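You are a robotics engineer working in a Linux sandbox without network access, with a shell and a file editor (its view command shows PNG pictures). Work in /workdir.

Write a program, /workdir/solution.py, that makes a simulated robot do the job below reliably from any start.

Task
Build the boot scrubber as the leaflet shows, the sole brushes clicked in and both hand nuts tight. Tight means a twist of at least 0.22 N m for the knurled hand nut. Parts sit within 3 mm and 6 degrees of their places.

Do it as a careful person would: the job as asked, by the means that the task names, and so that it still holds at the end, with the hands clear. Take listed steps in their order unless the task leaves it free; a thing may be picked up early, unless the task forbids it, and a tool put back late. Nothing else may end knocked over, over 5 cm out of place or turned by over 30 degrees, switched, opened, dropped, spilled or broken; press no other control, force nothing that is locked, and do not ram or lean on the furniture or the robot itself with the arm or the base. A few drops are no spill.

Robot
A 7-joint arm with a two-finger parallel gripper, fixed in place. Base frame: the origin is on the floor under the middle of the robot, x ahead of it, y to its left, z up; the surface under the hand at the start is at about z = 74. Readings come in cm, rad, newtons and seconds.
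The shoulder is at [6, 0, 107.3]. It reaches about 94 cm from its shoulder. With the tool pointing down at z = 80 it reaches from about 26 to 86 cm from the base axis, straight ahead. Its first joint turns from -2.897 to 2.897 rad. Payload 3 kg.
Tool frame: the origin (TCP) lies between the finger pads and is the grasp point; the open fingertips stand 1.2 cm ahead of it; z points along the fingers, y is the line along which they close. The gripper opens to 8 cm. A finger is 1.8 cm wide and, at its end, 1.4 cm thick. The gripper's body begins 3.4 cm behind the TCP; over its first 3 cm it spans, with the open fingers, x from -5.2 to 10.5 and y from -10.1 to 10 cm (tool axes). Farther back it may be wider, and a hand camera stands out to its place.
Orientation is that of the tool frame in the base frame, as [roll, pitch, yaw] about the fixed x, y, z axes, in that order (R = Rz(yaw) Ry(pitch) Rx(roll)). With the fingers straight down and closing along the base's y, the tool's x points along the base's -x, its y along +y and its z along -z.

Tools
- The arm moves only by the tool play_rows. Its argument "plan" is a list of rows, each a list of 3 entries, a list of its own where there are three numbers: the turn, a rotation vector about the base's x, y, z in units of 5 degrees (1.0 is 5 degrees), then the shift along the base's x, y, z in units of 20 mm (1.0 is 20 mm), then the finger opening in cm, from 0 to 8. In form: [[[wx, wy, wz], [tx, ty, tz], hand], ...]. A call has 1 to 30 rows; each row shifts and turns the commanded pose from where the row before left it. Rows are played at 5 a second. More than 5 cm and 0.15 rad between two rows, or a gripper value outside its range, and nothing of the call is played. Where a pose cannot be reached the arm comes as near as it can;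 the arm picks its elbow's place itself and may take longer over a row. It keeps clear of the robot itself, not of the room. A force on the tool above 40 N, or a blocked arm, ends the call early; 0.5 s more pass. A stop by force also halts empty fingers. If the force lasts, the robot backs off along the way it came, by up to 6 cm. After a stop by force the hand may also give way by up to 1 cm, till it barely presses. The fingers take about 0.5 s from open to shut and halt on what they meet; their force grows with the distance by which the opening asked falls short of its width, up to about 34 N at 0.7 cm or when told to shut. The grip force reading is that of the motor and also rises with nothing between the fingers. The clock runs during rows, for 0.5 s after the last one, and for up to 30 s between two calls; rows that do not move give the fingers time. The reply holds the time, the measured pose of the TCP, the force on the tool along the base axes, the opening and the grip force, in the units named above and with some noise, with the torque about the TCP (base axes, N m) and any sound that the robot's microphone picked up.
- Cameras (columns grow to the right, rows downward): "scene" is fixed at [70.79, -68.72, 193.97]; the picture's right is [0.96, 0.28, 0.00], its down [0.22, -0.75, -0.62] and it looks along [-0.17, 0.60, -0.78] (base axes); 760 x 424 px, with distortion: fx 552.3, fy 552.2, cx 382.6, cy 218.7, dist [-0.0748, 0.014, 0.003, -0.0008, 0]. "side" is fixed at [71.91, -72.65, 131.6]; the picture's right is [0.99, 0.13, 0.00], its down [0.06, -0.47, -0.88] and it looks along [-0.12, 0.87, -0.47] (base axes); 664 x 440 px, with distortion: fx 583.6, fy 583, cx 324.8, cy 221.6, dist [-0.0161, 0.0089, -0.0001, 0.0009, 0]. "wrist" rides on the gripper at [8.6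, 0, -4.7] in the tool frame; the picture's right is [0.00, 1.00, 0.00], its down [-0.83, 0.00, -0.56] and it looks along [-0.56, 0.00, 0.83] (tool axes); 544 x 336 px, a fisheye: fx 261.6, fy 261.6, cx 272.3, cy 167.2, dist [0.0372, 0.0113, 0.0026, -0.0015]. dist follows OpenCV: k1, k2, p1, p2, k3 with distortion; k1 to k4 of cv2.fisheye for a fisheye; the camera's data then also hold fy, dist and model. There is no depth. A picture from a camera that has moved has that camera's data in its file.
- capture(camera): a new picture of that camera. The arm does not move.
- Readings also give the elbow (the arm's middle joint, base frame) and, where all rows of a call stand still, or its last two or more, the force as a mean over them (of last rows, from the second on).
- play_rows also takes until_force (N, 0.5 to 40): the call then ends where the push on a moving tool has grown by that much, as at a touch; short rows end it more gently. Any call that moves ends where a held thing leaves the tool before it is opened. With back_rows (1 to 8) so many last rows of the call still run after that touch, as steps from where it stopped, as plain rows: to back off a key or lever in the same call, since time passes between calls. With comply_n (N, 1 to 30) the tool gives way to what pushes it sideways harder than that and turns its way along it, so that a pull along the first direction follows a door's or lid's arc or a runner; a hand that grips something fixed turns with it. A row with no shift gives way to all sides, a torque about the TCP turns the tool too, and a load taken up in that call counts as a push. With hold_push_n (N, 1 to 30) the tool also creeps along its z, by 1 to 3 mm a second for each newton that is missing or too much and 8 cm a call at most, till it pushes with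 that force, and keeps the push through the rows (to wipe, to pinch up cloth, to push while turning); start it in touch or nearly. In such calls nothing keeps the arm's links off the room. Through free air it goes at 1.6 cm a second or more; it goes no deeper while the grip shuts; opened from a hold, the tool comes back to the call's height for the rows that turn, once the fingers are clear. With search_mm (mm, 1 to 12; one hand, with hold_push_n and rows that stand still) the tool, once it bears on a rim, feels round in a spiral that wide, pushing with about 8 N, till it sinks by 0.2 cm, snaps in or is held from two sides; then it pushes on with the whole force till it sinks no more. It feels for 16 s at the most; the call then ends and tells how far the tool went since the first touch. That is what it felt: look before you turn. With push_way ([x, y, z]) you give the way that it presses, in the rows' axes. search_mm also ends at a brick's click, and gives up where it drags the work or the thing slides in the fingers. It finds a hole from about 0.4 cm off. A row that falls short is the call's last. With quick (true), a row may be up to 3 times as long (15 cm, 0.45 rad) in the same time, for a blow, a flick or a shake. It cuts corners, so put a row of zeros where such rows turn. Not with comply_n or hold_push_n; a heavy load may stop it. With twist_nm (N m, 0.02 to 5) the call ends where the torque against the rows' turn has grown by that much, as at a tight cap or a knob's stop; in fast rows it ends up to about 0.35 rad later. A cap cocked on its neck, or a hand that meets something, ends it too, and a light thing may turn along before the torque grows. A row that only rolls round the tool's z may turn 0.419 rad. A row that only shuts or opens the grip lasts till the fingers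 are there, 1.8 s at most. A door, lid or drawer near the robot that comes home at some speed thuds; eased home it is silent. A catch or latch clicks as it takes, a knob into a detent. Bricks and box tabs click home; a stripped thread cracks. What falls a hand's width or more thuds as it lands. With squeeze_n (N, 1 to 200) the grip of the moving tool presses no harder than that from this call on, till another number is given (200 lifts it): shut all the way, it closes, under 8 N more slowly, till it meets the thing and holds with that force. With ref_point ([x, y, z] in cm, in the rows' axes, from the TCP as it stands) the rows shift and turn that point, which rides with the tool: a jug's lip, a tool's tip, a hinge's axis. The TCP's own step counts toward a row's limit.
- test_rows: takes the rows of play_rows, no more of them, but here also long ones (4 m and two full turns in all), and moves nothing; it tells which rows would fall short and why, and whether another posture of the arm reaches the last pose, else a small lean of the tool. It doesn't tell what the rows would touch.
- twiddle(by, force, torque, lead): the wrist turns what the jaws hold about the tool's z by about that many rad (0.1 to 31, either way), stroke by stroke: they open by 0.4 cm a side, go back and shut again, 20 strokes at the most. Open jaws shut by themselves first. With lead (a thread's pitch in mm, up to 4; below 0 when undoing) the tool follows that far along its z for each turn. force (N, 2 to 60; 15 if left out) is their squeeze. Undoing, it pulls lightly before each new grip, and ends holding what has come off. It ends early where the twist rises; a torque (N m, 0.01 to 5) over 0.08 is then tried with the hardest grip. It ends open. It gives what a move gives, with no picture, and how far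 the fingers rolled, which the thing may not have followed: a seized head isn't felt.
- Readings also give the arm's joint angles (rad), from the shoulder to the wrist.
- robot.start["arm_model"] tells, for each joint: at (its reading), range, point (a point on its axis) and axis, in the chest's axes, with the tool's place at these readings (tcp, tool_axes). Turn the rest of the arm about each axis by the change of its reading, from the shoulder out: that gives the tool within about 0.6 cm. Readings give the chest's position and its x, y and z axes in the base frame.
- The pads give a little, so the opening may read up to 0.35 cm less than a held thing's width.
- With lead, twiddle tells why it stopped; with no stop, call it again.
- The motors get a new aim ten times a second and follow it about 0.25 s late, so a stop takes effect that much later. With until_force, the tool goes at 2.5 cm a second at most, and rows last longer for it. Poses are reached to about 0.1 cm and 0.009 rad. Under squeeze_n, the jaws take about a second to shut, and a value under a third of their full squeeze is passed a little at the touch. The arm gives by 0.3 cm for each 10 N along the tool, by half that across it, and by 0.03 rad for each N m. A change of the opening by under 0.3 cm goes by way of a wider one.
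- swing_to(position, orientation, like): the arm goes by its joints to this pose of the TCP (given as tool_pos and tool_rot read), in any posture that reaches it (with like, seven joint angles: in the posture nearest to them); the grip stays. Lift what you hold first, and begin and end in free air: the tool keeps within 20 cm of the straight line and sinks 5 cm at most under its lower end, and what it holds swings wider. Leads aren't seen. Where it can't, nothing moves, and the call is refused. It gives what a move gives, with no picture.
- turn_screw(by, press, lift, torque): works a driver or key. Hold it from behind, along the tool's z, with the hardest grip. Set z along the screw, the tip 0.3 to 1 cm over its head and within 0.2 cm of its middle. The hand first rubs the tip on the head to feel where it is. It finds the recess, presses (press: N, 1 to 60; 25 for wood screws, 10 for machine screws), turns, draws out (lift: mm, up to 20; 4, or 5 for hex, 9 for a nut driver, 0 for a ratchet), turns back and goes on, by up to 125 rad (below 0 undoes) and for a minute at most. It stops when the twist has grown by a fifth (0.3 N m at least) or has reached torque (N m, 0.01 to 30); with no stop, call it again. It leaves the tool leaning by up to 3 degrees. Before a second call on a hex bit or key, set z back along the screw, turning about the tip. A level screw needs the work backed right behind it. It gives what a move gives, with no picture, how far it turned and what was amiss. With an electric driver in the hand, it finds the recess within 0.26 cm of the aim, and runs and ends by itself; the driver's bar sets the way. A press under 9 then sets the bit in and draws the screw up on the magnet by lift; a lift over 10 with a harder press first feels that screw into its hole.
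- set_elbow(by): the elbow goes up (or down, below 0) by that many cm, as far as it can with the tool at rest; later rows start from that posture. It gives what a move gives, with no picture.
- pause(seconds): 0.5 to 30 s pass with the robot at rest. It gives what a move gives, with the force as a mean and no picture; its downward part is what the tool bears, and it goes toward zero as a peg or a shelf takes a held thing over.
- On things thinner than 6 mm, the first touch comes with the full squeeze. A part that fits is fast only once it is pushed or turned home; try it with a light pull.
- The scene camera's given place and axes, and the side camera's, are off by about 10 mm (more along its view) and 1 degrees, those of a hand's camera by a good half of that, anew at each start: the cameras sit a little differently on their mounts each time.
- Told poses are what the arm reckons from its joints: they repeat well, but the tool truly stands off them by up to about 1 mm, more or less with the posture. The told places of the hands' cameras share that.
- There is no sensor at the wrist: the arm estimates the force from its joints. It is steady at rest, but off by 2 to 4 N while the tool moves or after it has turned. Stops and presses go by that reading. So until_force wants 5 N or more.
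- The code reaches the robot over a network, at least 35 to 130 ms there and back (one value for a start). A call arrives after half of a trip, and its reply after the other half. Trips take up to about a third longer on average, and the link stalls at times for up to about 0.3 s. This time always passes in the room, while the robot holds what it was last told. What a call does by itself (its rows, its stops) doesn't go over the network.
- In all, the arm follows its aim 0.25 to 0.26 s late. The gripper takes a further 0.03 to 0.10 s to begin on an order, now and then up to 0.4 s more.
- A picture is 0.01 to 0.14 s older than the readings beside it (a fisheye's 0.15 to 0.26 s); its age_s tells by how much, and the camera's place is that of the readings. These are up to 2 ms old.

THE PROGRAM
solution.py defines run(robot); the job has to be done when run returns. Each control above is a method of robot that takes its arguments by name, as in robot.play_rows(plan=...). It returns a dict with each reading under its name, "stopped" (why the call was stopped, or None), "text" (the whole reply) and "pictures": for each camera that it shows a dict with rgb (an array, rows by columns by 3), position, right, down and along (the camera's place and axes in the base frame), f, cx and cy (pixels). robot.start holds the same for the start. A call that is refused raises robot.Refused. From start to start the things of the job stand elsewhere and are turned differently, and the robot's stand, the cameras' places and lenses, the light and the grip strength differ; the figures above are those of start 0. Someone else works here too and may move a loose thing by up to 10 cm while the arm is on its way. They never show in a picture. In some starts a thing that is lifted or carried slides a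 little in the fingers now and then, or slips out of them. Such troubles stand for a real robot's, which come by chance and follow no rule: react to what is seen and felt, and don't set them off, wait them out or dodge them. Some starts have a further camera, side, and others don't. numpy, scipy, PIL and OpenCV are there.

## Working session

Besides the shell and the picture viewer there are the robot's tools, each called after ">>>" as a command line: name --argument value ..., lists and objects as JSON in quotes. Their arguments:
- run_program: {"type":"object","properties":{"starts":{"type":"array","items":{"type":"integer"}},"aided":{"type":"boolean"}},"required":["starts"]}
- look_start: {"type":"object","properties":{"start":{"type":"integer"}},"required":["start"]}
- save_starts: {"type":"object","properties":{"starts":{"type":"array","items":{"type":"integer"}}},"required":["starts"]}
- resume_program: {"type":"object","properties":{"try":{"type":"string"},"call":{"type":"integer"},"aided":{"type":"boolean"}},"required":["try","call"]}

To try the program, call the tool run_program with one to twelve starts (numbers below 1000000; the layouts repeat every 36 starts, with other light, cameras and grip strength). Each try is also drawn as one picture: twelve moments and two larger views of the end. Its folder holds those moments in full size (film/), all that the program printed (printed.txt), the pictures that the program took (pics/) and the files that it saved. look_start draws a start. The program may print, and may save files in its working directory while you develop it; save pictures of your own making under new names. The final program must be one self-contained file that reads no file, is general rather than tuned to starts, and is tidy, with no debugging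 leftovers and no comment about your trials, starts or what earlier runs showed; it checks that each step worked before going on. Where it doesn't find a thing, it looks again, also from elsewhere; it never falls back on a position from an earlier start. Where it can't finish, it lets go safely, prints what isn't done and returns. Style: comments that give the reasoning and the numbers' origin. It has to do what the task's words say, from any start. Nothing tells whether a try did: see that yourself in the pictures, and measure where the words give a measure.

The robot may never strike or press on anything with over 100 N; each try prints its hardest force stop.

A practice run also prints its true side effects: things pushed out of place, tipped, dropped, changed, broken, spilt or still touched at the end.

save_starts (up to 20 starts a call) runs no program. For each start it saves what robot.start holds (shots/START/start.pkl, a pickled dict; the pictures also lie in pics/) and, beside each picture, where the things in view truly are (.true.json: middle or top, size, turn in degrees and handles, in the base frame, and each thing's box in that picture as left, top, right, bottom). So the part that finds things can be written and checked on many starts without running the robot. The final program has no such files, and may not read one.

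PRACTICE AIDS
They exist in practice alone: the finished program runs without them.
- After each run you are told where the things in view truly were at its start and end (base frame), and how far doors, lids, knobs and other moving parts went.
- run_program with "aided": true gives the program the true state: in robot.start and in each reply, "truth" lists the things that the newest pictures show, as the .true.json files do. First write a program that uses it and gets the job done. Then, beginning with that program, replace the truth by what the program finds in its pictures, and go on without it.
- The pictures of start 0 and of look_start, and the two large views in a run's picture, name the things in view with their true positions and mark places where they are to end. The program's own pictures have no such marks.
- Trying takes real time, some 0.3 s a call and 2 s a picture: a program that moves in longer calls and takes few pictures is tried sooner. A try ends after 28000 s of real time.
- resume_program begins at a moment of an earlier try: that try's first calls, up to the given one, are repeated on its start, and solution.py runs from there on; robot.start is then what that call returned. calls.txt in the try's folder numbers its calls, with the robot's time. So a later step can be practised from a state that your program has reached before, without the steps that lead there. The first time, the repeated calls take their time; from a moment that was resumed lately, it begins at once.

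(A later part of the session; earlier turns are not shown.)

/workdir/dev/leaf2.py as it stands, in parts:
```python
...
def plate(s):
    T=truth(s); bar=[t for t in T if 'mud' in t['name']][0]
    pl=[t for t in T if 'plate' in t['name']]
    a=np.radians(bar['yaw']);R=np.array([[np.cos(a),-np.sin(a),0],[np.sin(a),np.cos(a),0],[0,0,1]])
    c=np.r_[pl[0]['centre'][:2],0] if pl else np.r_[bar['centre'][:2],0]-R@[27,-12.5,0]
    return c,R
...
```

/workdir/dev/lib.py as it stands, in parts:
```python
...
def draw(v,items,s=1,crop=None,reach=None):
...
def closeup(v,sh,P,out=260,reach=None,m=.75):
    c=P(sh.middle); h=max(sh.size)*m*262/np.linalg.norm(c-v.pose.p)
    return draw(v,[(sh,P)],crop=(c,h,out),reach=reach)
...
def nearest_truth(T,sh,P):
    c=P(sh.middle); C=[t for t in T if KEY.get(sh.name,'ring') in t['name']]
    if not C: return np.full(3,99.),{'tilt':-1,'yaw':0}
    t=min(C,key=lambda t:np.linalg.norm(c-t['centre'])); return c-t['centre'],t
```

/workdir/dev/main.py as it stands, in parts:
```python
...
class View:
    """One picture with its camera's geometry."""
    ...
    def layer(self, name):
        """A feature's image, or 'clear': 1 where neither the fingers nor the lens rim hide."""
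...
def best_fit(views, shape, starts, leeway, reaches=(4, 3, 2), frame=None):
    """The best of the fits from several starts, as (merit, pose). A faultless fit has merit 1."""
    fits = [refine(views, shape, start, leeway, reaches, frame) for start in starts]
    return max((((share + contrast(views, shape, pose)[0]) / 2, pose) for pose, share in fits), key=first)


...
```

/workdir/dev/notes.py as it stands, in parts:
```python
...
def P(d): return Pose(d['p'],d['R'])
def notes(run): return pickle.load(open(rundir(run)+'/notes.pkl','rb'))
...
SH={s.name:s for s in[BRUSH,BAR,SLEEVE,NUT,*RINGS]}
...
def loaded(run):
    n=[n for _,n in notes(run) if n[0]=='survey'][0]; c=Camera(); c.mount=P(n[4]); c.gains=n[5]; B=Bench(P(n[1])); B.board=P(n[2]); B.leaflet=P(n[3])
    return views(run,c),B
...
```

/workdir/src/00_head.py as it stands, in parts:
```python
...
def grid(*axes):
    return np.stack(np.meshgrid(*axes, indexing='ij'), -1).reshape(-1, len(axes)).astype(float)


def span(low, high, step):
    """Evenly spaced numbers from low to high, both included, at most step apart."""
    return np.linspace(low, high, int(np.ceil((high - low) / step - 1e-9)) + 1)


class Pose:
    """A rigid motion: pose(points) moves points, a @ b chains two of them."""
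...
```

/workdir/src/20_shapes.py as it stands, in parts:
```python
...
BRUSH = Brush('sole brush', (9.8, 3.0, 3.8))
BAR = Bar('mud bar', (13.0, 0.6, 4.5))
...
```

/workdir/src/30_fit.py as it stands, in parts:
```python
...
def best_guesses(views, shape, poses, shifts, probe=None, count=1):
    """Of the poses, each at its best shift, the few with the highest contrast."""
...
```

View /workdir/runs/014_start59/film.png

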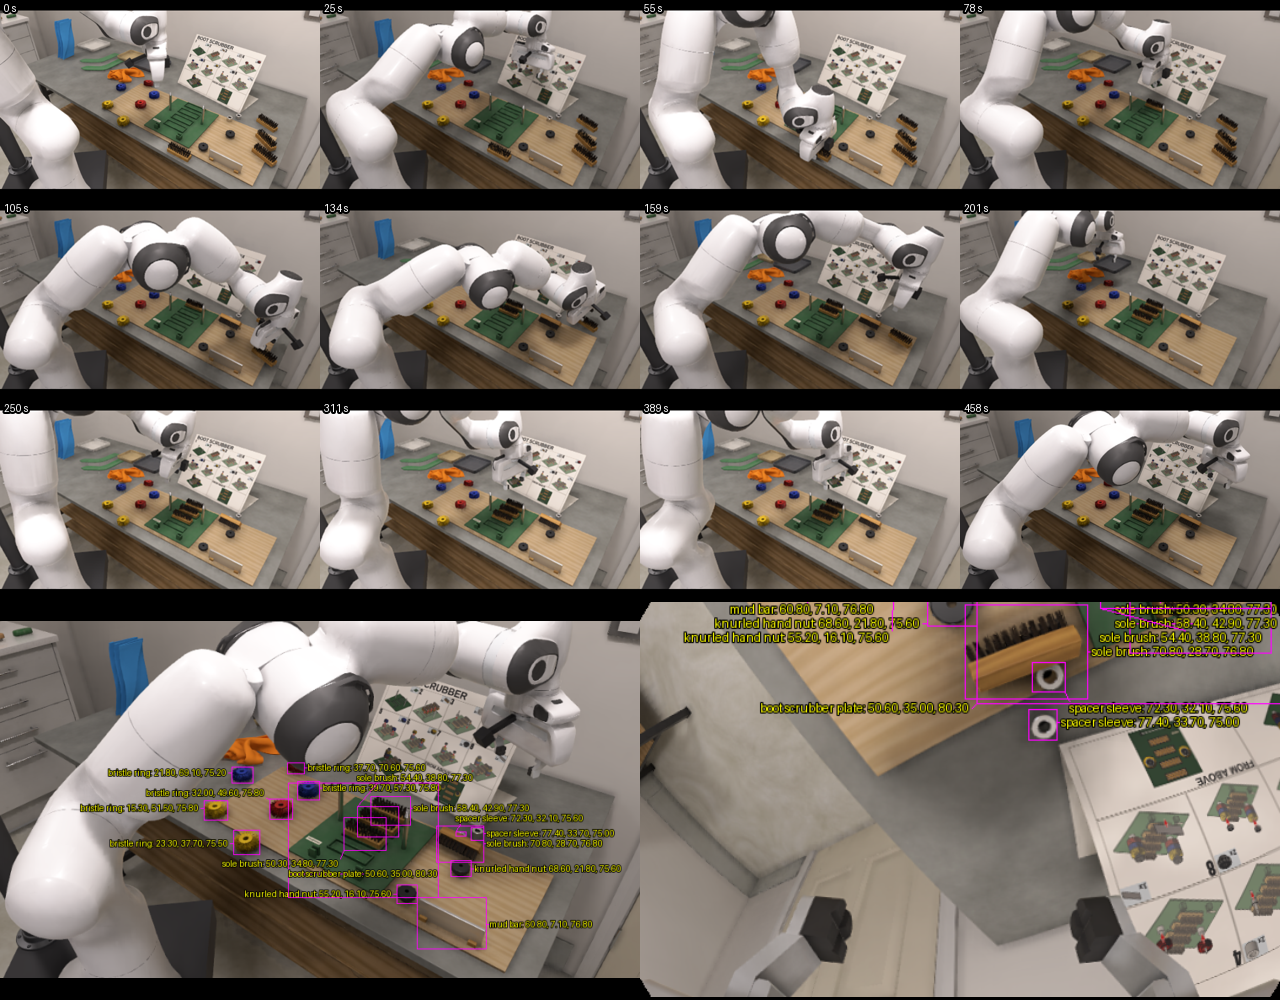

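```bash
cd /workdir/dev && cat > u9.py <<'E'
from notes import *
import collections
res=collections.defaultdict(list)
def held(view,shape,expected,lee):
    fr=Pose(view.tool.p,expected.R if shape in(BRUSH,BAR) else np.column_stack([np.cross(view.tool.R[:,1],expected.axis),view.tool.R[:,1],expected.axis]))
    shifts=grid([0],span(-.2,.2,.2),span(-3,.3,.15))@fr.R.T
    return best_fit([view],shape,[expected]+best_guesses([view],shape,[expected],shifts,shape.probe/2),lee,(10,6,3),fr)
for run in sys.argv[1:]:
    V,B=loaded(run); plate=B.plate; fresh=False
    for i,n in notes(run):
        if n[0]=='plate': plate=plate@P(n[2])
        if n[0]=='grip': fresh=True
        if n[0]=='held' and fresh:
            fresh=False; v=[v for v in V if v.i<i][-1]; sh=SH[n[1]]; tp=[t for t in v.truth if 'plate' in t['name']]
            if not tp: continue
            ep=(plate.p-tp[0]['centre'])*[1,1,0]; ex=v.tool@P(n[3]); R=ex.R
            for k,(m,p) in dict(prior=(0,ex),yz=held(v,sh,ex,(0,.2,.2,0,0,0)),xyz=held(v,sh,ex,(.1,.2,.2,0,0,0))).items():
                e=(nearest_truth(v.truth,sh,p)[0]-ep)@R; res[n[1].split()[-1],k].append(np.r_[m,e])
                if abs(e).max()>.5: print(run,i,n[1],k,round(m,2),e)
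for k,r in res.items():
    r=np.array(r); print(*k,len(r),'merit',np.sort(r[:,0])[:3],'med',np.median(r[:,1:],0),'p90',np.percentile(abs(r[:,1:]),90,0))
E
python3 u9.py 014_start{45,59,63,48,46,61,69,60,47,36} 013_start{3,9,12,15,23,27}
```

```text
014_start45 145 sole brush yz 0.5 [ 0.24  0.1  -0.56]
014_start63 43 sole brush prior 0 [ 0.05 -0.1   2.44]
014_start48 537 mud bar xyz 0.44 [ 0.3  -0.02 -0.84]
014_start60 501 mud bar yz 0.43 [-0.    0.21 -0.76]
014_start60 501 mud bar xyz 0.48 [ 0.19  0.21 -0.71]
014_start47 95 sole brush yz 0.33 [-0.19 -0.04  0.65]
014_start47 95 sole brush xyz 0.36 [-0.19  0.    0.55]
014_start36 359 hand nut yz 0.42 [ 0.01  0.06 -1.25]
014_start36 359 hand nut xyz 0.42 [-0.01  0.07 -1.23]
brush prior 66 merit [0. 0. 0.] med [ 0.    0.   -0.03] p90 [0.17 0.16 0.19]
brush yz 66 merit [0.33 0.34 0.35] med [ 0.   -0.   -0.02] p90 [0.17 0.12 0.33]
brush xyz 66 merit [0.35 0.36 0.37] med [ 0.05  0.   -0.13] p90 [0.15 0.11 0.33]
sleeve prior 18 merit [0. 0. 0.] med [-0.03  0.04 -0.16] p90 [0.08 0.21 0.22]
sleeve yz 18 merit [0.47 0.53 0.56] med [-0.03  0.02 -0.12] p90 [0.08 0.12 0.19]
sleeve xyz 18 merit [0.5  0.58 0.6 ] med [ 0.06  0.02 -0.15] p90 [0.11 0.13 0.22]
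ring prior 52 merit [0. 0. 0.] med [-0.02 -0.07 -0.11] p90 [0.2  0.18 0.22]
ring yz 52 merit [0.49 0.51 0.51] med [-0.02 -0.   -0.11] p90 [0.2  0.08 0.19]
ring xyz 52 merit [0.48 0.52 0.52] med [-0.04 -0.   -0.11] p90 [0.11 0.08 0.2 ]
nut prior 17 merit [0. 0. 0.] med [ 0.01  0.06 -0.06] p90 [0.14 0.2  0.21]
nut yz 17 merit [0.42 0.47 0.51] med [ 0.01  0.03 -0.08] p90 [0.14 0.07 0.2 ]
nut xyz 17 merit [0.42 0.49 0.53] med [ 0.02  0.02 -0.08] p90 [0.14 0.07 0.18]
bar prior 5 merit [0. 0. 0.] med [ 0.06  0.07 -0.12] p90 [0.1  0.11 0.16]
bar yz 5 merit [0.11 0.38 0.42] med [ 0.06  0.08 -0.22] p90 [0.1  0.16 0.57]
bar xyz 5 merit [0.14 0.38 0.43] med [ 0.12  0.04 -0.31] p90 [0.25 0.16 0.78]
```

```bash
cd /workdir/dev && cat > u10.py <<'E'
from notes import *
ims=[]
for run,sel in(('014_start61',(2,3)),('014_start36',(13,))):
    V,B=loaded(run); C=[(i,n) for i,n in notes(run) if n[0]=='check']
    for k in sel:
        i,n=C[k]; v=[v for v in V if v.i<i][-1]; ims.append(closeup(v,SH[n[1]],P(n[2]),300,3,m=.8))
        if k==3:
            for f in('brown','black'):
                w=View(dict(v.picture,rgb=np.dstack([v.layer(f)*255]*3)),v.camera); ims.append(draw(w,[],crop=(P(n[2])(BRUSH.middle),80,300)))
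cv2.imwrite('/workdir/view/a.png',np.hstack(ims))
for r in(45,59,63,48,46,61,69,60,47,36):
    N=[n for i,n in notes(f'014_start{r}') if n[0]=='stock'][:7]
    print(r,' | '.join(n[1][-3:]+' '+' '.join(f'{100*m:.0f}' for m in sorted([m for m,p in n[2]])[::-1][:{'sole brush':5,'mud bar':2}.get(n[1],3)]) for n in N))
E
python3 u10.py
```

```text
45 ing 98 97 | ing 95 91 | ing 87 85 | ush 81 76 69 59 14 | bar 83 32 | nut 98 88 57 | eve 90 85 25
59 ing 98 86 | ing 98 97 | ing 97 81 | ush 80 77 76 59 18 | bar 86 20 | nut 99 98 52 | eve 95 92 33
63 ing 97 96 | ing 96 95 | ing 96 94 | ush 80 77 76 65 19 | bar 84 26 | nut 98 71 42 | eve 91 85 32
48 ing 98 97 | ing 98 92 | ing 98 94 | ush 71 69 65 63 19 | bar 94 45 | nut 100 93 36 | eve 96 95 30
46 ing 88 87 | ing 95 90 | ing 98 95 | ush 79 77 76 63 17 | bar 82 23 | nut 96 86 48 | eve 93 80 27
61 ing 98 95 | ing 98 80 | ing 96 91 | ush 83 77 76 72 21 | bar 88 19 | nut 99 98 37 | eve 83 80 30
69 ing 98 95 | ing 96 92 | ing 97 96 | ush 86 74 71 68 18 | bar 84 32 | nut 99 90 46 | eve 83 78 29
60 ing 92 84 | ing 94 89 | ing 95 92 | ush 71 70 69 67 18 | bar 85 50 | nut 92 80 57 | eve 91 38 30
47 ing 98 92 | ing 93 93 | ing 93 78 | ush 72 68 68 56 32 | bar 81 18 | nut 99 95 42 | eve 79 74 31
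36 ing 97 93 | ing 97 94 | ing 95 89 | ush 82 74 73 51 18 | bar 85 29 | nut 97 89 59 | eve 92 78 33
```

View /workdir/view/a.png

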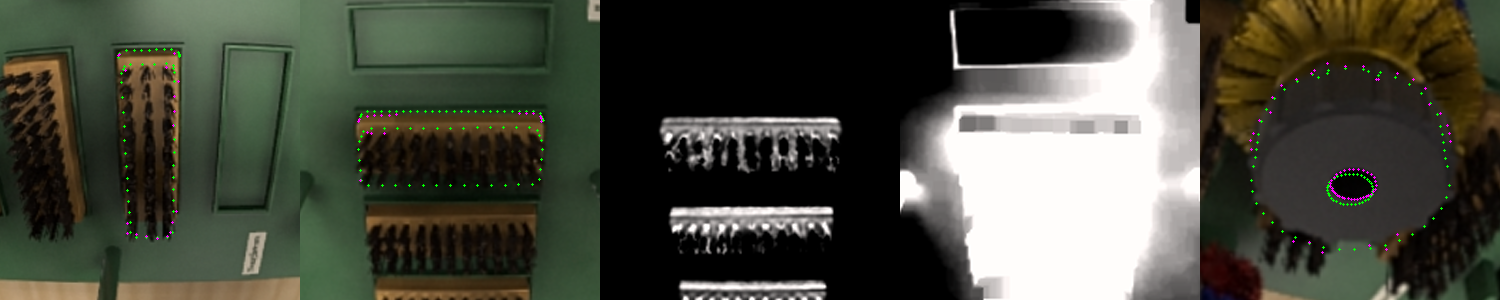

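```bash
cd /workdir && wc -l src/*.py && cat src/00_head.py src/05_dev.py src/10_view.py src/20_shapes.py
```

```text
  128 src/00_head.py
    4 src/05_dev.py
  124 src/10_view.py
  234 src/20_shapes.py
  115 src/30_fit.py
  102 src/40_find.py
  156 src/50_arm.py
  123 src/60_bench.py
  431 src/70_job.py
 1417 total
"""Builds the boot scrubber as its leaflet shows.

The leaflet's steps: (1) the plate, (2) four sole brushes into their pockets, (3) a spacer sleeve
on each post, (4-6) a red, a blue and a yellow bristle ring on each post, (7) the hand nuts,
collar down, (8) the mud bar into its slots.

All measuring is done by fitting the edges of simple models to the wrist camera's pictures. The
camera's mount is first calibrated on the plate. Each part is measured where it lies, again in
the fingers together with the plate, and is checked in its place before the next is fetched.

Lengths are in cm, angles in degrees, forces in N unless said otherwise. The kit's sizes were
measured in close pictures of the wrist camera; the hand's are from the robot's description.
"""
import itertools
import re
from collections import namedtuple
from functools import cached_property

import cv2
import numpy as np
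from scipy.ndimage import gaussian_filter1d, grey_opening, maximum_filter
from scipy.optimize import least_squares
from scipy.spatial.transform import Rotation

X, Y, Z = np.eye(3)
BENCH_Z = 74.0
SHOULDER = np.array([6.0, 0.0, 107.3])
DOWN = np.diag([-1.0, 1.0, -1.0])  # the tool's axes with the fingers straight down

# The plate's frame: origin under its middle, x along the bench, y from the mud bar to the back.
PLATE_TOP = 0.8
POCKET_YS = (11.0, 5.33, -0.33, -6.0)
POSTS = ((-8.8, 2.5), (8.8, 2.5))
POST_TOP = 11.4
POST_SHOULDER = 9.5   # here the 1.2 cm post narrows, by a cone, to its 0.8 cm thread
SLOT_Y = -11.5
SLOT_TOP = 3.0


class Failed(Exception):
    """A step did not work; the text says what was seen or felt."""


class Regrip(Failed):
    """The part is safe in the fingers, but can't be fitted as it is held."""


class GiveUp(Exception):
    """Trying again would not help."""


# ---------------------------------------------------------------------------------------------
# Geometry
# ---------------------------------------------------------------------------------------------

def first(entry):
    return entry[0]


def unit(v):
    return v / np.maximum(np.linalg.norm(v, axis=-1, keepdims=True), 1e-9)


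def turn(vector):
    """The rotation matrix of a rotation vector given in degrees."""
    return Rotation.from_rotvec(vector, degrees=True).as_matrix()


def turn_vector(matrix):
    return Rotation.from_matrix(matrix).as_rotvec(degrees=True)


def angle_between(a, b):
    return np.degrees(np.arccos(np.clip(a @ b, -1, 1)))


def swing(a, b):
    """The shortest rotation vector that takes the direction a to b."""
    axis = np.cross(a, b)
    return unit(axis if axis.any() else X) * angle_between(a, b)


def heading(v):
    return np.degrees(np.arctan2(v[1], v[0]))


def grid(*axes):
    return np.stack(np.meshgrid(*axes, indexing='ij'), -1).reshape(-1, len(axes)).astype(float)


def span(low, high, step):
    """Evenly spaced numbers from low to high, both included, at most step apart."""
    return np.linspace(low, high, int(np.ceil((high - low) / step - 1e-9)) + 1)


class Pose:
    """A rigid motion: pose(points) moves points, a @ b chains two of them."""

    def __init__(self, p=(0, 0, 0), R=np.eye(3)):
        self.p, self.R = np.array(p, float), R

    def __call__(self, points):
        return np.asarray(points, float) @ self.R.T + self.p

    def __matmul__(self, other):
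        return Pose(self(other.p), self.R @ other.R)

    @property
    def inv(self):
        return Pose(-self.p @ self.R, self.R.T)

    @property
    def axis(self):
        return self.R[:, 2]

    def shifted(self, by):
        return Pose(self.p + by, self.R)

    def nudged(self, six):
        """Shifted by six[:3] and turned by six[3:], both in its own axes."""
        return self @ Pose(six[:3], turn(six[3:6]))

    def gap(self, other):
        """How far, and by what angle, another pose is from this one."""
        return (np.linalg.norm(other.p - self.p),
                np.linalg.norm(turn_vector(other.R @ self.R.T)))


NOTES = []
def note(*a): NOTES.append(a)


# ---------------------------------------------------------------------------------------------
# Pictures
# ---------------------------------------------------------------------------------------------

BOARD_COLOUR = np.array([1.0, 0.83, 0.62])  # the parts board in neutral light; the white balance


def ramp(value, zero, one):
    return np.clip((value - zero) / (one - zero), 0, 1)


# Each feature is higher on its thing than beside it, by about 1 at a clear edge. They use log
# ratios of the channels (gr: green to red, bg: blue to green), which brightness doesn't change.
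FEATURES = {
    'bright': lambda light, gr, bg: 3 * light,
    'dark': lambda light, gr, bg: -3 * light,
    'steel': lambda light, gr, bg: 3 * (light - np.hypot(gr, bg)),
    'grey': lambda light, gr, bg: -3 * light - 2 * np.hypot(gr, bg),
    'green': lambda light, gr, bg: ramp(gr, -0.1, 0.2) * ramp(bg, -0.03, -0.13),
    'board': lambda light, gr, bg: ramp(gr, 0.0, -0.1) * ramp(bg, -0.08, -0.22),
    'red': lambda light, gr, bg: ramp(gr, -0.4, -0.75) * ramp(bg, -0.7, -0.35),
    'blue': lambda light, gr, bg: ramp(bg, 0.15, 0.45),
    'yellow': lambda light, gr, bg: ramp(gr, -0.45, -0.32) * ramp(bg, -0.55, -0.95),
    'brown': lambda light, gr, bg: ramp(gr + bg, -0.65, -1.05) * ramp(gr, -0.2, -0.3),
    'black': lambda light, gr, bg: ramp(grey_opening(light, 7), -0.4, -0.9),  # gaps between tufts filled
}


def finger_boxes(opening):
    """The finger tips and their stems, which lean outward, as (low, high) in the tool frame."""
    boxes = []
    for side in (-1, 1):
        for thick, near, far in ((1.4, -0.9, 1.2), (2.1, -1.8, -0.9), (2.9, -3.4, -1.8)):
            ys = sorted((side * opening / 2, side * (opening / 2 + thick)))
            boxes.append(((-0.9, ys[0], near), (0.9, ys[1], far)))
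    return boxes


class Camera:
    """What is learnt about a camera: how it sits off its told place, and its colour gains."""

    def __init__(self):
        self.mount = Pose()
        self.gains = np.ones(3)


class View:
    """One picture with its camera's geometry."""

    def __init__(self, picture, camera, tool=None, opening=None):
        self.picture, self.camera, self.tool, self.opening = picture, camera, tool, opening
        axes = np.column_stack([picture['right'], picture['down'], picture['along']])
        self.told = Pose(picture['position'], Rotation.from_matrix(axes).as_matrix())
        self.rgb = np.asarray(picture['rgb'], np.float32)
        self.cache = {}

    @property
    def pose(self):
        return self.told @ self.camera.mount

    def project(self, points):
        """Pixels of base-frame points, by OpenCV's fisheye or radial model."""
        lens, k = self.picture, self.picture.get('dist', np.zeros(5))
        x, y, z = np.moveaxis(self.pose.inv(points), -1, 0)
        if lens.get('model') == 'fisheye':
            r = np.maximum(np.hypot(x, y), 1e-9)
            t = np.minimum(np.arctan2(r, z), 1.6)
            s = t * t
            scale = t * (1 + s * (k[0] + s * (k[1] + s * (k[2] + s * k[3])))) / r
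            u, v = x * scale, y * scale
        else:
            # Far outside the picture the polynomial folds back, so such points are held out there.
            z = np.maximum(z, np.hypot(x, y) / 1.5 + 1e-9)
            x, y = x / z, y / z
            s = x * x + y * y
            scale = 1 + s * (k[0] + s * (k[1] + s * k[4]))
            u = x * scale + 2 * k[2] * x * y + k[3] * (s + 2 * x * x)
            v = y * scale + k[2] * (s + 2 * y * y) + 2 * k[3] * x * y
        return np.stack([u * lens['f'] + lens['cx'], v * lens.get('fy', lens['f']) + lens['cy']], -1)

    def layer(self, name):
        """A feature's image, or 'clear': 1 where neither the fingers nor the lens rim hide."""
        if name not in self.cache:
            if name == 'clear':
                self.cache[name] = self.clear_part()
            else:
                # The 6 grey levels keep the grain of dark pixels out of the ratios.
                rgb = cv2.GaussianBlur(self.rgb, (0, 0), 0.7) * self.camera.gains + 6
                r, g, b = np.moveaxis(np.log(rgb), -1, 0)
                light = np.log(rgb.mean(-1))
                self.cache[name] = FEATURES[name](light - np.median(light), g - r, b - g)
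            self.cache[name] = self.cache[name].astype(np.float32)
        return self.cache[name]

    def clear_part(self):
        rows, columns = self.rgb.shape[:2]
        mask = np.zeros((rows, columns), np.uint8)
        mask[1:-1, 1:-1] = 1
        if self.tool is not None:
            v, u = np.mgrid[:rows, :columns]
            mask[np.hypot(u - columns / 2, v - rows / 2) > 0.55 * columns] = 0  # black corners
            palm = [((0, y, -3.6), (2.6, y + 2, -3.4)) for y in range(-10, 10, 2)]
            for low, high in finger_boxes(self.opening) + palm:
                corners = self.project(self.tool(grid(*zip(low, high)))).round().astype(np.int32)
                cv2.fillConvexPoly(mask, cv2.convexHull(corners), 0)
        return cv2.erode(mask, np.ones((7, 7), np.uint8))

    def sample(self, name, pixels):
        """Values of 'rgb' or of a layer at the pixels, interpolated."""
        image = self.rgb if name == 'rgb' else self.layer(name)
        flat = pixels.reshape(-1, 2).astype(np.float32)
        padded = np.concatenate([flat, np.zeros((1024 - len(flat) % 1024, 2), np.float32)])
        values = cv2.remap(image, padded.reshape(-1, 1024, 2), None, cv2.INTER_LINEAR,
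                           borderMode=cv2.BORDER_REPLICATE)
        values = values.reshape((-1,) + image.shape[2:])[:len(flat)]
        return values.reshape(pixels.shape[:-1] + image.shape[2:])

    def at(self, name, points):
        return self.sample(name, self.project(points))

    def shows(self, point):
        return self.at('clear', point) > 0.5


# ---------------------------------------------------------------------------------------------
# Models of the things. Each has its origin in the middle of its underside and z up.
# ---------------------------------------------------------------------------------------------

# Points on an edge with their outward normals. The feature is higher inside the edge (None: it
# may be either way). A ragged edge, as of bristles, strays from the points by about `slack`.
Edge = namedtuple('Edge', 'feature points normals slack', defaults=[0.0])


def across_sight(points, tangents, outward, eye):
    """Normals of an edge that are square to the line of sight and point outward."""
    normals = unit(np.cross(tangents, points - eye))
    return normals * np.sign((normals * outward).sum(-1, keepdims=True))


def box_outline(low, high, rounding, eye, step):
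    """The silhouette of a box with rounded edges: where a face that is seen meets a hidden one."""
    bounds = np.array([low, high], float) + [[rounding], [-rounding]]
    seen = [eye < bounds[0] - rounding, eye > bounds[1] + rounding]
    points, normals = [np.zeros((0, 3))], [np.zeros((0, 3))]
    for along, i, j in itertools.product(range(3), (0, 1), (0, 1)):
        a, b = (along + 1) % 3, (along + 2) % 3
        if seen[i][a] != seen[j][b]:
            ticks = span(*bounds[:, along], step)
            line, outward = np.zeros((len(ticks) - 1, 3)), np.zeros(3)
            line[:, along] = (ticks[1:] + ticks[:-1]) / 2
            line[:, [a, b]] = bounds[i, a], bounds[j, b]
            outward[[a, b]] = i - 0.5, j - 0.5
            normals.append(across_sight(line, np.eye(3)[along], outward, eye))
            points.append(line + rounding * normals[-1])
    return np.concatenate(points), np.concatenate(normals)


def box_skin(low, high, step):
    """Points all over a box's surface."""
    points = grid(*(span(a, b, step) for a, b in zip(low, high)))
    return points[(np.isclose(points, low) | np.isclose(points, high)).any(1)]


SPOKES = np.array([turn(Z * angle) @ X for angle in range(5, 360, 10)])


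def circle(radius, height, eye, chosen=slice(None)):
    spokes = SPOKES[chosen]
    points = radius * spokes + height * Z
    return points, across_sight(points, np.cross(Z, spokes), spokes, eye)


def cylinder_outline(radius, low, high, eye):
    side_seen = SPOKES @ eye > radius
    pieces = [circle(radius, low, eye, side_seen != (eye[2] < low)),
              circle(radius, high, eye, side_seen != (eye[2] > high))]
    if side_seen.any():
        half = np.degrees(np.arccos(radius / np.hypot(*eye[:2])))
        for angle in (heading(eye) - half, heading(eye) + half):
            spoke, heights = turn(Z * angle) @ X, np.linspace(low, high, 7)[1:-1, None]
            pieces.append((radius * spoke + heights * Z, np.tile(spoke, (5, 1))))
    return tuple(map(np.concatenate, zip(*pieces)))


def beside_cylinder(points, eye, radius, low, high):
    """Which lines of sight through the points pass by a cylinder on the z axis."""
    lines = points[:, None] + unit(points - eye)[:, None] * span(-3, 3, 0.2)[:, None]
    inside = (np.hypot(lines[..., 0], lines[..., 1]) < radius) & (low < lines[..., 2]) & (lines[..., 2] < high)
    return ~inside.any(1)


# A way to hold a part: the tool's pose in the part's frame, how much it is to be avoided, and
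# whether the pads lie flat on the part.
Grip = namedtuple('Grip', 'pose cost square')
PITCHES = (-20, -10, 0, 10, 20, 30, 38, 46)  # about the closing line; above 0 the camera goes up


def pitched(place, pitch, cost=0.0, roll=0, skew=0):
    """A camera that hangs low sees little of the part's top, so that way costs twice as much."""
    pose = Pose(place, turn(Z * skew) @ turn(X * roll) @ turn(Y * pitch) @ DOWN)
    square = roll == skew == 0
    return Grip(pose, cost + max(pitch, -2 * pitch) / 20 + 3 * (not square) + (abs(roll) + abs(skew)) / 10, square)


class Shape:
    """edges(eye) are what tells the thing in a picture from that point; details help to fit it.

    Loose parts also have: level, the height of their outline as seen from above; probe, about half
    the width of their narrowest patch of colour; yaws, the turns in which they look different;
    spins, the turns that leave them as they are; tilts, by which they may lean on a step.
    """

    least_merit = 0.4

    def __init__(self, name, size):
        self.name, self.size = name, np.array(size, float)
        self.low, self.high = self.size * [-0.5, -0.5, 0], self.size * [0.5, 0.5, 1]
        self.width, self.height, self.middle = size[1], size[2], size[2] / 2 * Z

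    def details(self, eye):
        return []

    @cached_property
    def skin(self):
        return box_skin(self.low, self.high, 0.8)

    def covers(self, pose, points, margin=0.0):
        return (abs(pose.inv(points)[..., :2]) < self.size[:2] / 2 + margin).all(-1)


class Slab(Shape):
    def __init__(self, name, size, feature, rounding, step):
        super().__init__(name, size)
        self.feature, self.rounding, self.step = feature, rounding, step

    def edges(self, eye):
        return [Edge(self.feature, *box_outline(self.low, self.high, self.rounding, eye, self.step))]


class Round(Shape):
    """A part that goes on a post."""
    yaws, spins = (0,), range(0, 360, 15)

    def __init__(self, name, diameter, height, grip_height):
        super().__init__(name, (diameter, diameter, height))
        self.radius = diameter / 2
        self.grips = [pitched((grip_height + rise) * Z, pitch, rise, roll)
                      for pitch in PITCHES for rise in (0, 0.3, 0.6) for roll in (0, -14, 14)]

    @cached_property
    def skin(self):
        return np.concatenate([self.radius * share * SPOKES[::2] + z * Z
                               for share in (0.35, 0.7, 1) for z in span(0, self.height, 1.2)])

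    def end_circle(self, feature, radius, eye):
        return Edge(feature, *circle(radius, self.height * (eye[2] > self.height / 2), eye))


class Sleeve(Round):
    """Polished steel: its end shines, its side mirrors the bench."""
    level, probe, tilts = 2.0, 0.28, (14, 19, 24, 30)

    def edges(self, eye):
        return [self.end_circle('steel', self.radius, eye), self.end_circle('dark', 0.63, eye)]

    def details(self, eye):
        return [Edge(None, *cylinder_outline(self.radius, 0, self.height, eye), 0.04)]


class Ring(Round):
    """A flat hub in a wheel of bristles."""
    level, probe, tilts = 1.5, 0.6, (6, 9, 12)

    def __init__(self, colour):
        super().__init__(colour + ' ring', 5.8, 2.4, 2.0)
        self.colour = colour

    def edges(self, eye):
        return [Edge(self.colour, *cylinder_outline(2.77, 0.2, self.height - 0.2, eye), 0.15)]

    def details(self, eye):
        return [self.end_circle('bright', 1.59, eye), self.end_circle('dark', 0.65, eye)]


class Nut(Round):
    """A knurled head on a narrower collar."""
    level, probe, tilts = 1.6, 0.4, (12, 19, 26, 33, 40, 48)
    head, collar = (1.82, 0.8, 2.1), (1.2, 0.0, 0.8)

    def edges(self, eye):
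        edges = []
        for piece, other in itertools.permutations((self.head, self.collar)):
            points, normals = cylinder_outline(*piece, eye)
            outer = beside_cylinder(points, eye, *other)
            edges.append(Edge('grey', points[outer], normals[outer], 0.04))
        return edges

    def details(self, eye):
        return [self.end_circle('dark', 0.42, eye)]

    @cached_property
    def skin(self):
        return np.concatenate([radius * share * SPOKES[::2] + z * Z for share in (0.35, 0.7, 1)
                               for radius, *ends in (self.head, self.collar) for z in ends])


class Brush(Shape):
    """A wooden block with black bristles."""
    level, probe, yaws, spins, tilts = 2.2, 0.5, range(0, 180, 10), (0, 180), (4, 7, 11, 15, 21)
    block = 1.6
    # The fingertips take the wood 0.9 above its foot, clear of the pocket's rim. The rolled and
    # skewed grips only serve to fetch a brush in from the edge of the arm's reach.
    grips = [pitched((along, 0, 2.1 + rise), pitch, abs(along) / 3 + 2 * rise, roll, skew)
             for along in (-3, -1.5, 0, 1.5, 3) for rise in (0, 0.4, 0.9) for pitch in PITCHES
             for roll, skew in ((0, 0), (-14, 0), (14, 0), (-26, 0), (26, 0), (0, -20), (0, 20))]

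    def edges(self, eye):
        points, normals = box_outline(self.low, [*self.high[:2], self.block], 0.15, eye, 0.4)
        bare = points[:, 2] < self.block - 0.3
        tufts, outward = box_outline([-4.5, -1.15, self.block], [4.5, 1.15, 3.55], 0, eye, 0.7)
        return [Edge('brown', points[bare], normals[bare]), Edge('black', tufts, outward, 0.25)]


class Bar(Shape):
    """Polished steel: its upper edge shines, its faces mirror the bench."""
    level, probe, yaws, spins, tilts = 4.5, 0.27, range(0, 180, 3), (0, 180), ()
    grips = [pitched(3.7 * Z, pitch) for pitch in PITCHES[:5]]

    def edges(self, eye):
        return [Edge('steel', *box_outline([*self.low[:2], self.height], self.high, 0, eye, 0.3))]

    def details(self, eye):
        return [Edge(None, *box_outline(self.low, self.high, 0, eye, 0.3), 0.04)]


PLATE = Slab('plate', (24, 27, PLATE_TOP), 'green', 0.2, 0.6)
BOARD = Slab('parts board', (78, 30, 0.6), 'board', 0.15, 1.5)
LEAFLET = Slab('leaflet', (42, 29.7, 0.2), 'bright', 0.0, 2.5)  # A3, leaning back by 30 degrees
BRUSH = Brush('sole brush', (9.8, 3.0, 3.8))
BAR = Bar('mud bar', (13.0, 0.6, 4.5))
SLEEVE = Sleeve('spacer sleeve', 2.56, 2.0, 1.7)
NUT = Nut('hand nut', 3.7, 2.1, 1.8)
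RINGS = [Ring(colour) for colour in ('red', 'blue', 'yellow')]


def leaflet_steps():
    """Each part with its seat in the plate's frame, in the leaflet's order."""
    steps = [(BRUSH, Pose((0, y, PLATE_TOP))) for y in POCKET_YS]
    height = PLATE_TOP
    for shape in [SLEEVE, *RINGS, NUT]:
        steps += [(shape, Pose((*post, height))) for post in POSTS]
        height += shape.height
    return steps + [(BAR, Pose((0, SLOT_Y, PLATE_TOP)))]


STEPS = leaflet_steps()
```

```bash
cd /workdir && cat src/30_fit.py src/40_find.py
```

```text
# ---------------------------------------------------------------------------------------------
# Fitting models to pictures
# ---------------------------------------------------------------------------------------------

def contrast(views, shape, pose, shifts=np.zeros((1, 3)), probe=None):
    """For each shift of the pose, how clearly the features drop across its edges (up to 1).

    The two samples lie `probe` inside and outside of an edge, so errors of that size don't hurt.
    """
    probe = probe or shape.probe
    total, count = np.zeros(len(shifts)), np.zeros(len(shifts))
    for view in views:
        for feature, points, normals, _ in shape.edges(pose.inv(view.pose.p)):
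            inner = view.project(pose(points - probe * normals) + shifts[:, None])
            outer = view.project(pose(points + probe * normals) + shifts[:, None])
            seen = view.sample('clear', outer) * view.sample('clear', inner)
            drop = np.clip(view.sample(feature, inner) - view.sample(feature, outer), -1, 1)
            total += (drop * seen).sum(1)
            count += 0.7 * seen.sum(1) + 0.3 * len(points)  # hiding an edge mustn't pay
    return total / np.maximum(count, 1)


class Matches:
    """A model's edge points, each paired with the picture's edge within `reach` pixels of it."""

    def __init__(self, view, shape, pose, reach):
        self.view, self.expected = view, 0
        found, eye = [], pose.inv(view.pose.p)
        steps = np.arange(-np.ceil(reach) - 3, np.ceil(reach) + 3.1, 0.5)
        for feature, points, normals, slack in shape.edges(eye) + shape.details(eye):
            pixels = view.project(pose(points))
            per_cm = (view.project(pose(points + 0.02 * normals)) - pixels) / 0.02
            across, weights = unit(per_cm), 1 / (1 + slack * np.linalg.norm(per_cm, axis=1))
            lines = pixels[:, None] + across[:, None] * steps[:, None]
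            # The feature says whether an edge is of the right kind. Its exact place is taken
            # from the plain colours, whose steepest slope stays put in a blurred picture.
            slope = gaussian_filter1d(view.sample('rgb', lines), 1.5, axis=1, order=1)
            slope = np.linalg.norm(slope, axis=2)
            values = view.sample(feature or 'bright', lines)
            drop = np.roll(values, 4, 1) - np.roll(values, -4, 1)
            before, after = np.roll(slope, 1, 1), np.roll(slope, -1, 1)
            merit = ((slope >= before) & (slope > after) & (abs(steps) <= reach)) * np.sqrt(slope)
            merit *= ramp(drop if feature else abs(drop), 0.25, 0.8) * np.exp(-0.5 * (steps / reach) ** 2)
            best = np.arange(len(points)), merit.argmax(1)
            bend = np.minimum(before[best] - 2 * slope[best] + after[best], -1e-6)
            offset = steps[best[1]] + 0.25 * (before[best] - after[best]) / bend
            seen = view.sample('clear', pixels) > 0.5
            good = seen & (merit[best] > 0)
            found.append([a[good] for a in (points, pixels + across * offset[:, None], across, weights)])
            self.expected += 0.7 * seen.sum() + 0.3 * len(points)
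        self.points, self.pixels, self.across, self.weights = map(np.concatenate, zip(*found))

    def errors(self, pose):
        offsets = self.view.project(pose(self.points)) - self.pixels
        return (offsets * self.across).sum(1) * self.weights


def soften(errors, scale=0.7):
    """Pixel errors reshaped so that least squares all but ignores wrong pairs (Cauchy loss)."""
    return np.sign(errors) * scale * np.sqrt(np.log1p((errors / scale) ** 2))


def refine(views, shape, pose, leeway, reaches=(5, 3, 2), frame=None):
    """Fits a pose to the edges. Returns it, with the share of its edge points that were found.

    leeway: by how much it may be off, as 3 shifts and 3 turns in its own axes or in the frame's.
    """
    frame, leeway, six = frame or pose, np.maximum(leeway, 1e-4), np.zeros(6)
    within = frame.inv @ pose
    for reach in reaches:
        matches = [Matches(view, shape, pose, reach) for view in views]

        def errors(six):
            trial = frame.nudged(six * leeway) @ within
            return np.concatenate([soften(m.errors(trial)) for m in matches] + [six])

        six = least_squares(errors, six, max_nfev=8).x
        pose = frame.nudged(six * leeway) @ within
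    found = sum((abs(m.errors(pose)) < 1).sum() for m in matches)
    return pose, found / max(sum(m.expected for m in matches), 1)


def best_guesses(views, shape, poses, shifts, probe=None, count=1):
    """Of the poses, each at its best shift, the few with the highest contrast."""
    ranked = []
    for pose in poses:
        scores = contrast(views, shape, pose, shifts, probe)
        ranked.append((scores.max(), pose.shifted(shifts[scores.argmax()])))
    return [pose for _, pose in sorted(ranked, key=lambda entry: -entry[0])[:count]]


def calibrate(views, camera, plate):
    """Finds the wrist camera's mount and the plate's pose together. Returns the plate's pose.

    The mount is told only to about 0.6 cm and 0.6 degrees. Its error turns with the hand while
    the plate stays, so views from several sides tell the two apart.
    """
    leeway = np.array([0.6] * 6 + [5, 5, 0.05, 0.1, 0.1, 10])
    numbers, flat = np.zeros(12), plate
    for reach in (14, 7, 3, 2):
        matches = [Matches(view, PLATE, plate, reach) for view in views]

        def errors(numbers):
            camera.mount = Pose().nudged(numbers[:6])
            trial = flat.nudged(numbers[6:])
            return np.concatenate([soften(m.errors(trial), reach / 4) for m in matches]
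                                  + [numbers / leeway])

        numbers = least_squares(errors, numbers, max_nfev=15).x
        camera.mount, plate = Pose().nudged(numbers[:6]), flat.nudged(numbers[6:])
        for view in views:
            view.cache.pop('clear')
    return plate


# ---------------------------------------------------------------------------------------------
# Finding things
# ---------------------------------------------------------------------------------------------

def balance(camera, colours, true_colour):
    """Sets the camera's gains so that the middle one of these colours comes out as the true one."""
    gains = np.median(true_colour / unit(colours.reshape(-1, 3) + 1), axis=0)
    camera.gains = gains / gains.mean()


def spot_plate(view):
    """The plate to within a few cm from one picture, its front toward the robot, or None."""
    spots = grid(span(10, 90, 1.5), span(-60, 60, 1.5), [BENCH_Z + BOARD.size[2]])
    patch = grid(span(-10, 10, 4), span(-10, 10, 4), [PLATE_TOP])
    pixels = view.project(spots[:, None] + patch)
    green = (view.sample('green', pixels) * view.sample('clear', pixels)).mean(1)
    poses = [Pose(R=turn(Z * yaw)) for yaw in range(0, 180, 5)]
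    plate = best_guesses([view], PLATE, poses, spots[np.argsort(-green)[:300]], 1.2)[0]
    if plate.R[:, 1] @ (plate.p - SHOULDER) < 0:
        plate = plate @ Pose(R=turn(180 * Z))
    return plate if contrast([view], PLATE, plate, probe=1.2)[0] > 0.5 else None


def spot_leaflet(views, plate):
    """The leaflet stands somewhere behind the plate, facing it."""
    poses = [plate @ Pose([0, 0, 12.3], turn(Z * yaw) @ turn(60 * X)) for yaw in range(-15, 16, 3)]
    shifts = grid(span(-24, 24, 1.5), span(23, 47, 1.5), [0]) @ plate.R.T
    guess = best_guesses(views, LEAFLET, poses, shifts, 1.0)[0]
    return refine(views, LEAFLET, guess, np.array([2, 0.5, 1, 0.5, 2, 1]), (10, 5, 3))[0]


CELL = 0.25  # of the plan views; a sleeve's shining end is two cells wide


def plan_view(views, feature, points):
    """The feature at the points as a mean over the views, in which the near ones count most."""
    total, weights = 0.0, 1e-9
    for view in views:
        pixels = view.project(points)
        weight = view.sample('clear', pixels) * (30 / np.linalg.norm(points - view.pose.p, axis=-1)) ** 4
        total, weights = total + weight * view.sample(feature, pixels), weights + weight
    return (total / weights).astype(np.float32)


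def likely_spots(views, shape, ground, axes):
    """Upright poses at which a plan view shows the shape's outline, the likeliest first.

    ground: rows and columns of points on the bench, a CELL apart along the first two axes.
    The plan is drawn at the height of the outline, where all views agree on it.
    """
    edges = [edge for edge in shape.edges(1000 * Z) if len(edge.points)]
    plans = [np.pad(plan_view(views, edge.feature, ground + shape.level * Z), 32, 'edge') for edge in edges]
    rows, columns = ground.shape[:2]
    scores = np.zeros((len(shape.yaws), rows, columns), np.float32)
    for score, yaw in zip(scores, shape.yaws):
        for plan, edge in zip(plans, edges):
            pairs = edge.points[:, None] + shape.probe * edge.normals[:, None] * [[-1], [1]]
            for pair in np.round(pairs @ turn(Z * yaw).T / CELL).astype(int) + 32:
                inner, outer = (plan[i:i + rows, j:j + columns] for i, j, _ in pair)
                score += np.clip(inner - outer, -1, 1)
    best = scores.max(0) / sum(len(edge.points) for edge in edges)
    peaks = np.argwhere((best == maximum_filter(best, 9)) & (best > 0.2))
    return [Pose(ground[i, j], axes @ turn(Z * shape.yaws[scores[:, i, j].argmax()]))
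            for i, j in sorted(peaks, key=lambda peak: -best[tuple(peak)])]


def nearest_views(views, point, count=4):
    showing = [view for view in views if view.shows(point)]
    return sorted(showing, key=lambda view: np.linalg.norm(view.pose.p - point))[:count]


def about(point, vector):
    """The motion that turns things about a point by a rotation vector."""
    return Pose(point, turn(vector)) @ Pose(-point)


def best_fit(views, shape, starts, leeway, reaches=(4, 3, 2), frame=None):
    """The best of the fits from several starts, as (merit, pose). A faultless fit has merit 1."""
    fits = [refine(views, shape, start, leeway, reaches, frame) for start in starts]
    return max((((share + contrast(views, shape, pose)[0]) / 2, pose) for pose, share in fits), key=first)


def fit_held(view, shape, expected):
    """The part in the fingers as it was gripped, as (merit, pose).

    The fingers close up to 2 mm off their middle, which the picture shows well. One picture tells
    little about depth, so only a shift along the fingers is allowed besides.
    """
    shifts = grid([0], span(-0.2, 0.2, 0.2), span(-0.3, 0.9, 0.15)) @ view.tool.R.T
    starts = [expected] + best_guesses([view], shape, [expected], shifts, shape.probe / 2)
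    return best_fit([view], shape, starts, (0, 0.2, 0.2, 0, 0, 0), (10, 6, 3), view.tool)


def fit_slid(view, shape, expected):
    """The part in the fingers if it has slid or turned between the pads, as (merit, pose)."""
    tool = view.tool
    poses = [about(tool.p, tool.R[:, 1] * pitch) @ expected for pitch in range(-24, 25, 6)]
    shifts = grid(span(-1.4, 1.4, 0.2), [0], span(-0.6, 1.0, 0.2)) @ tool.R.T
    starts = [expected] + best_guesses([view], shape, poses, shifts, shape.probe / 2, count=3)
    return best_fit([view], shape, starts, (0.4, 0.1, 0.3, 0, 4, 0), (10, 6, 3), tool)
```

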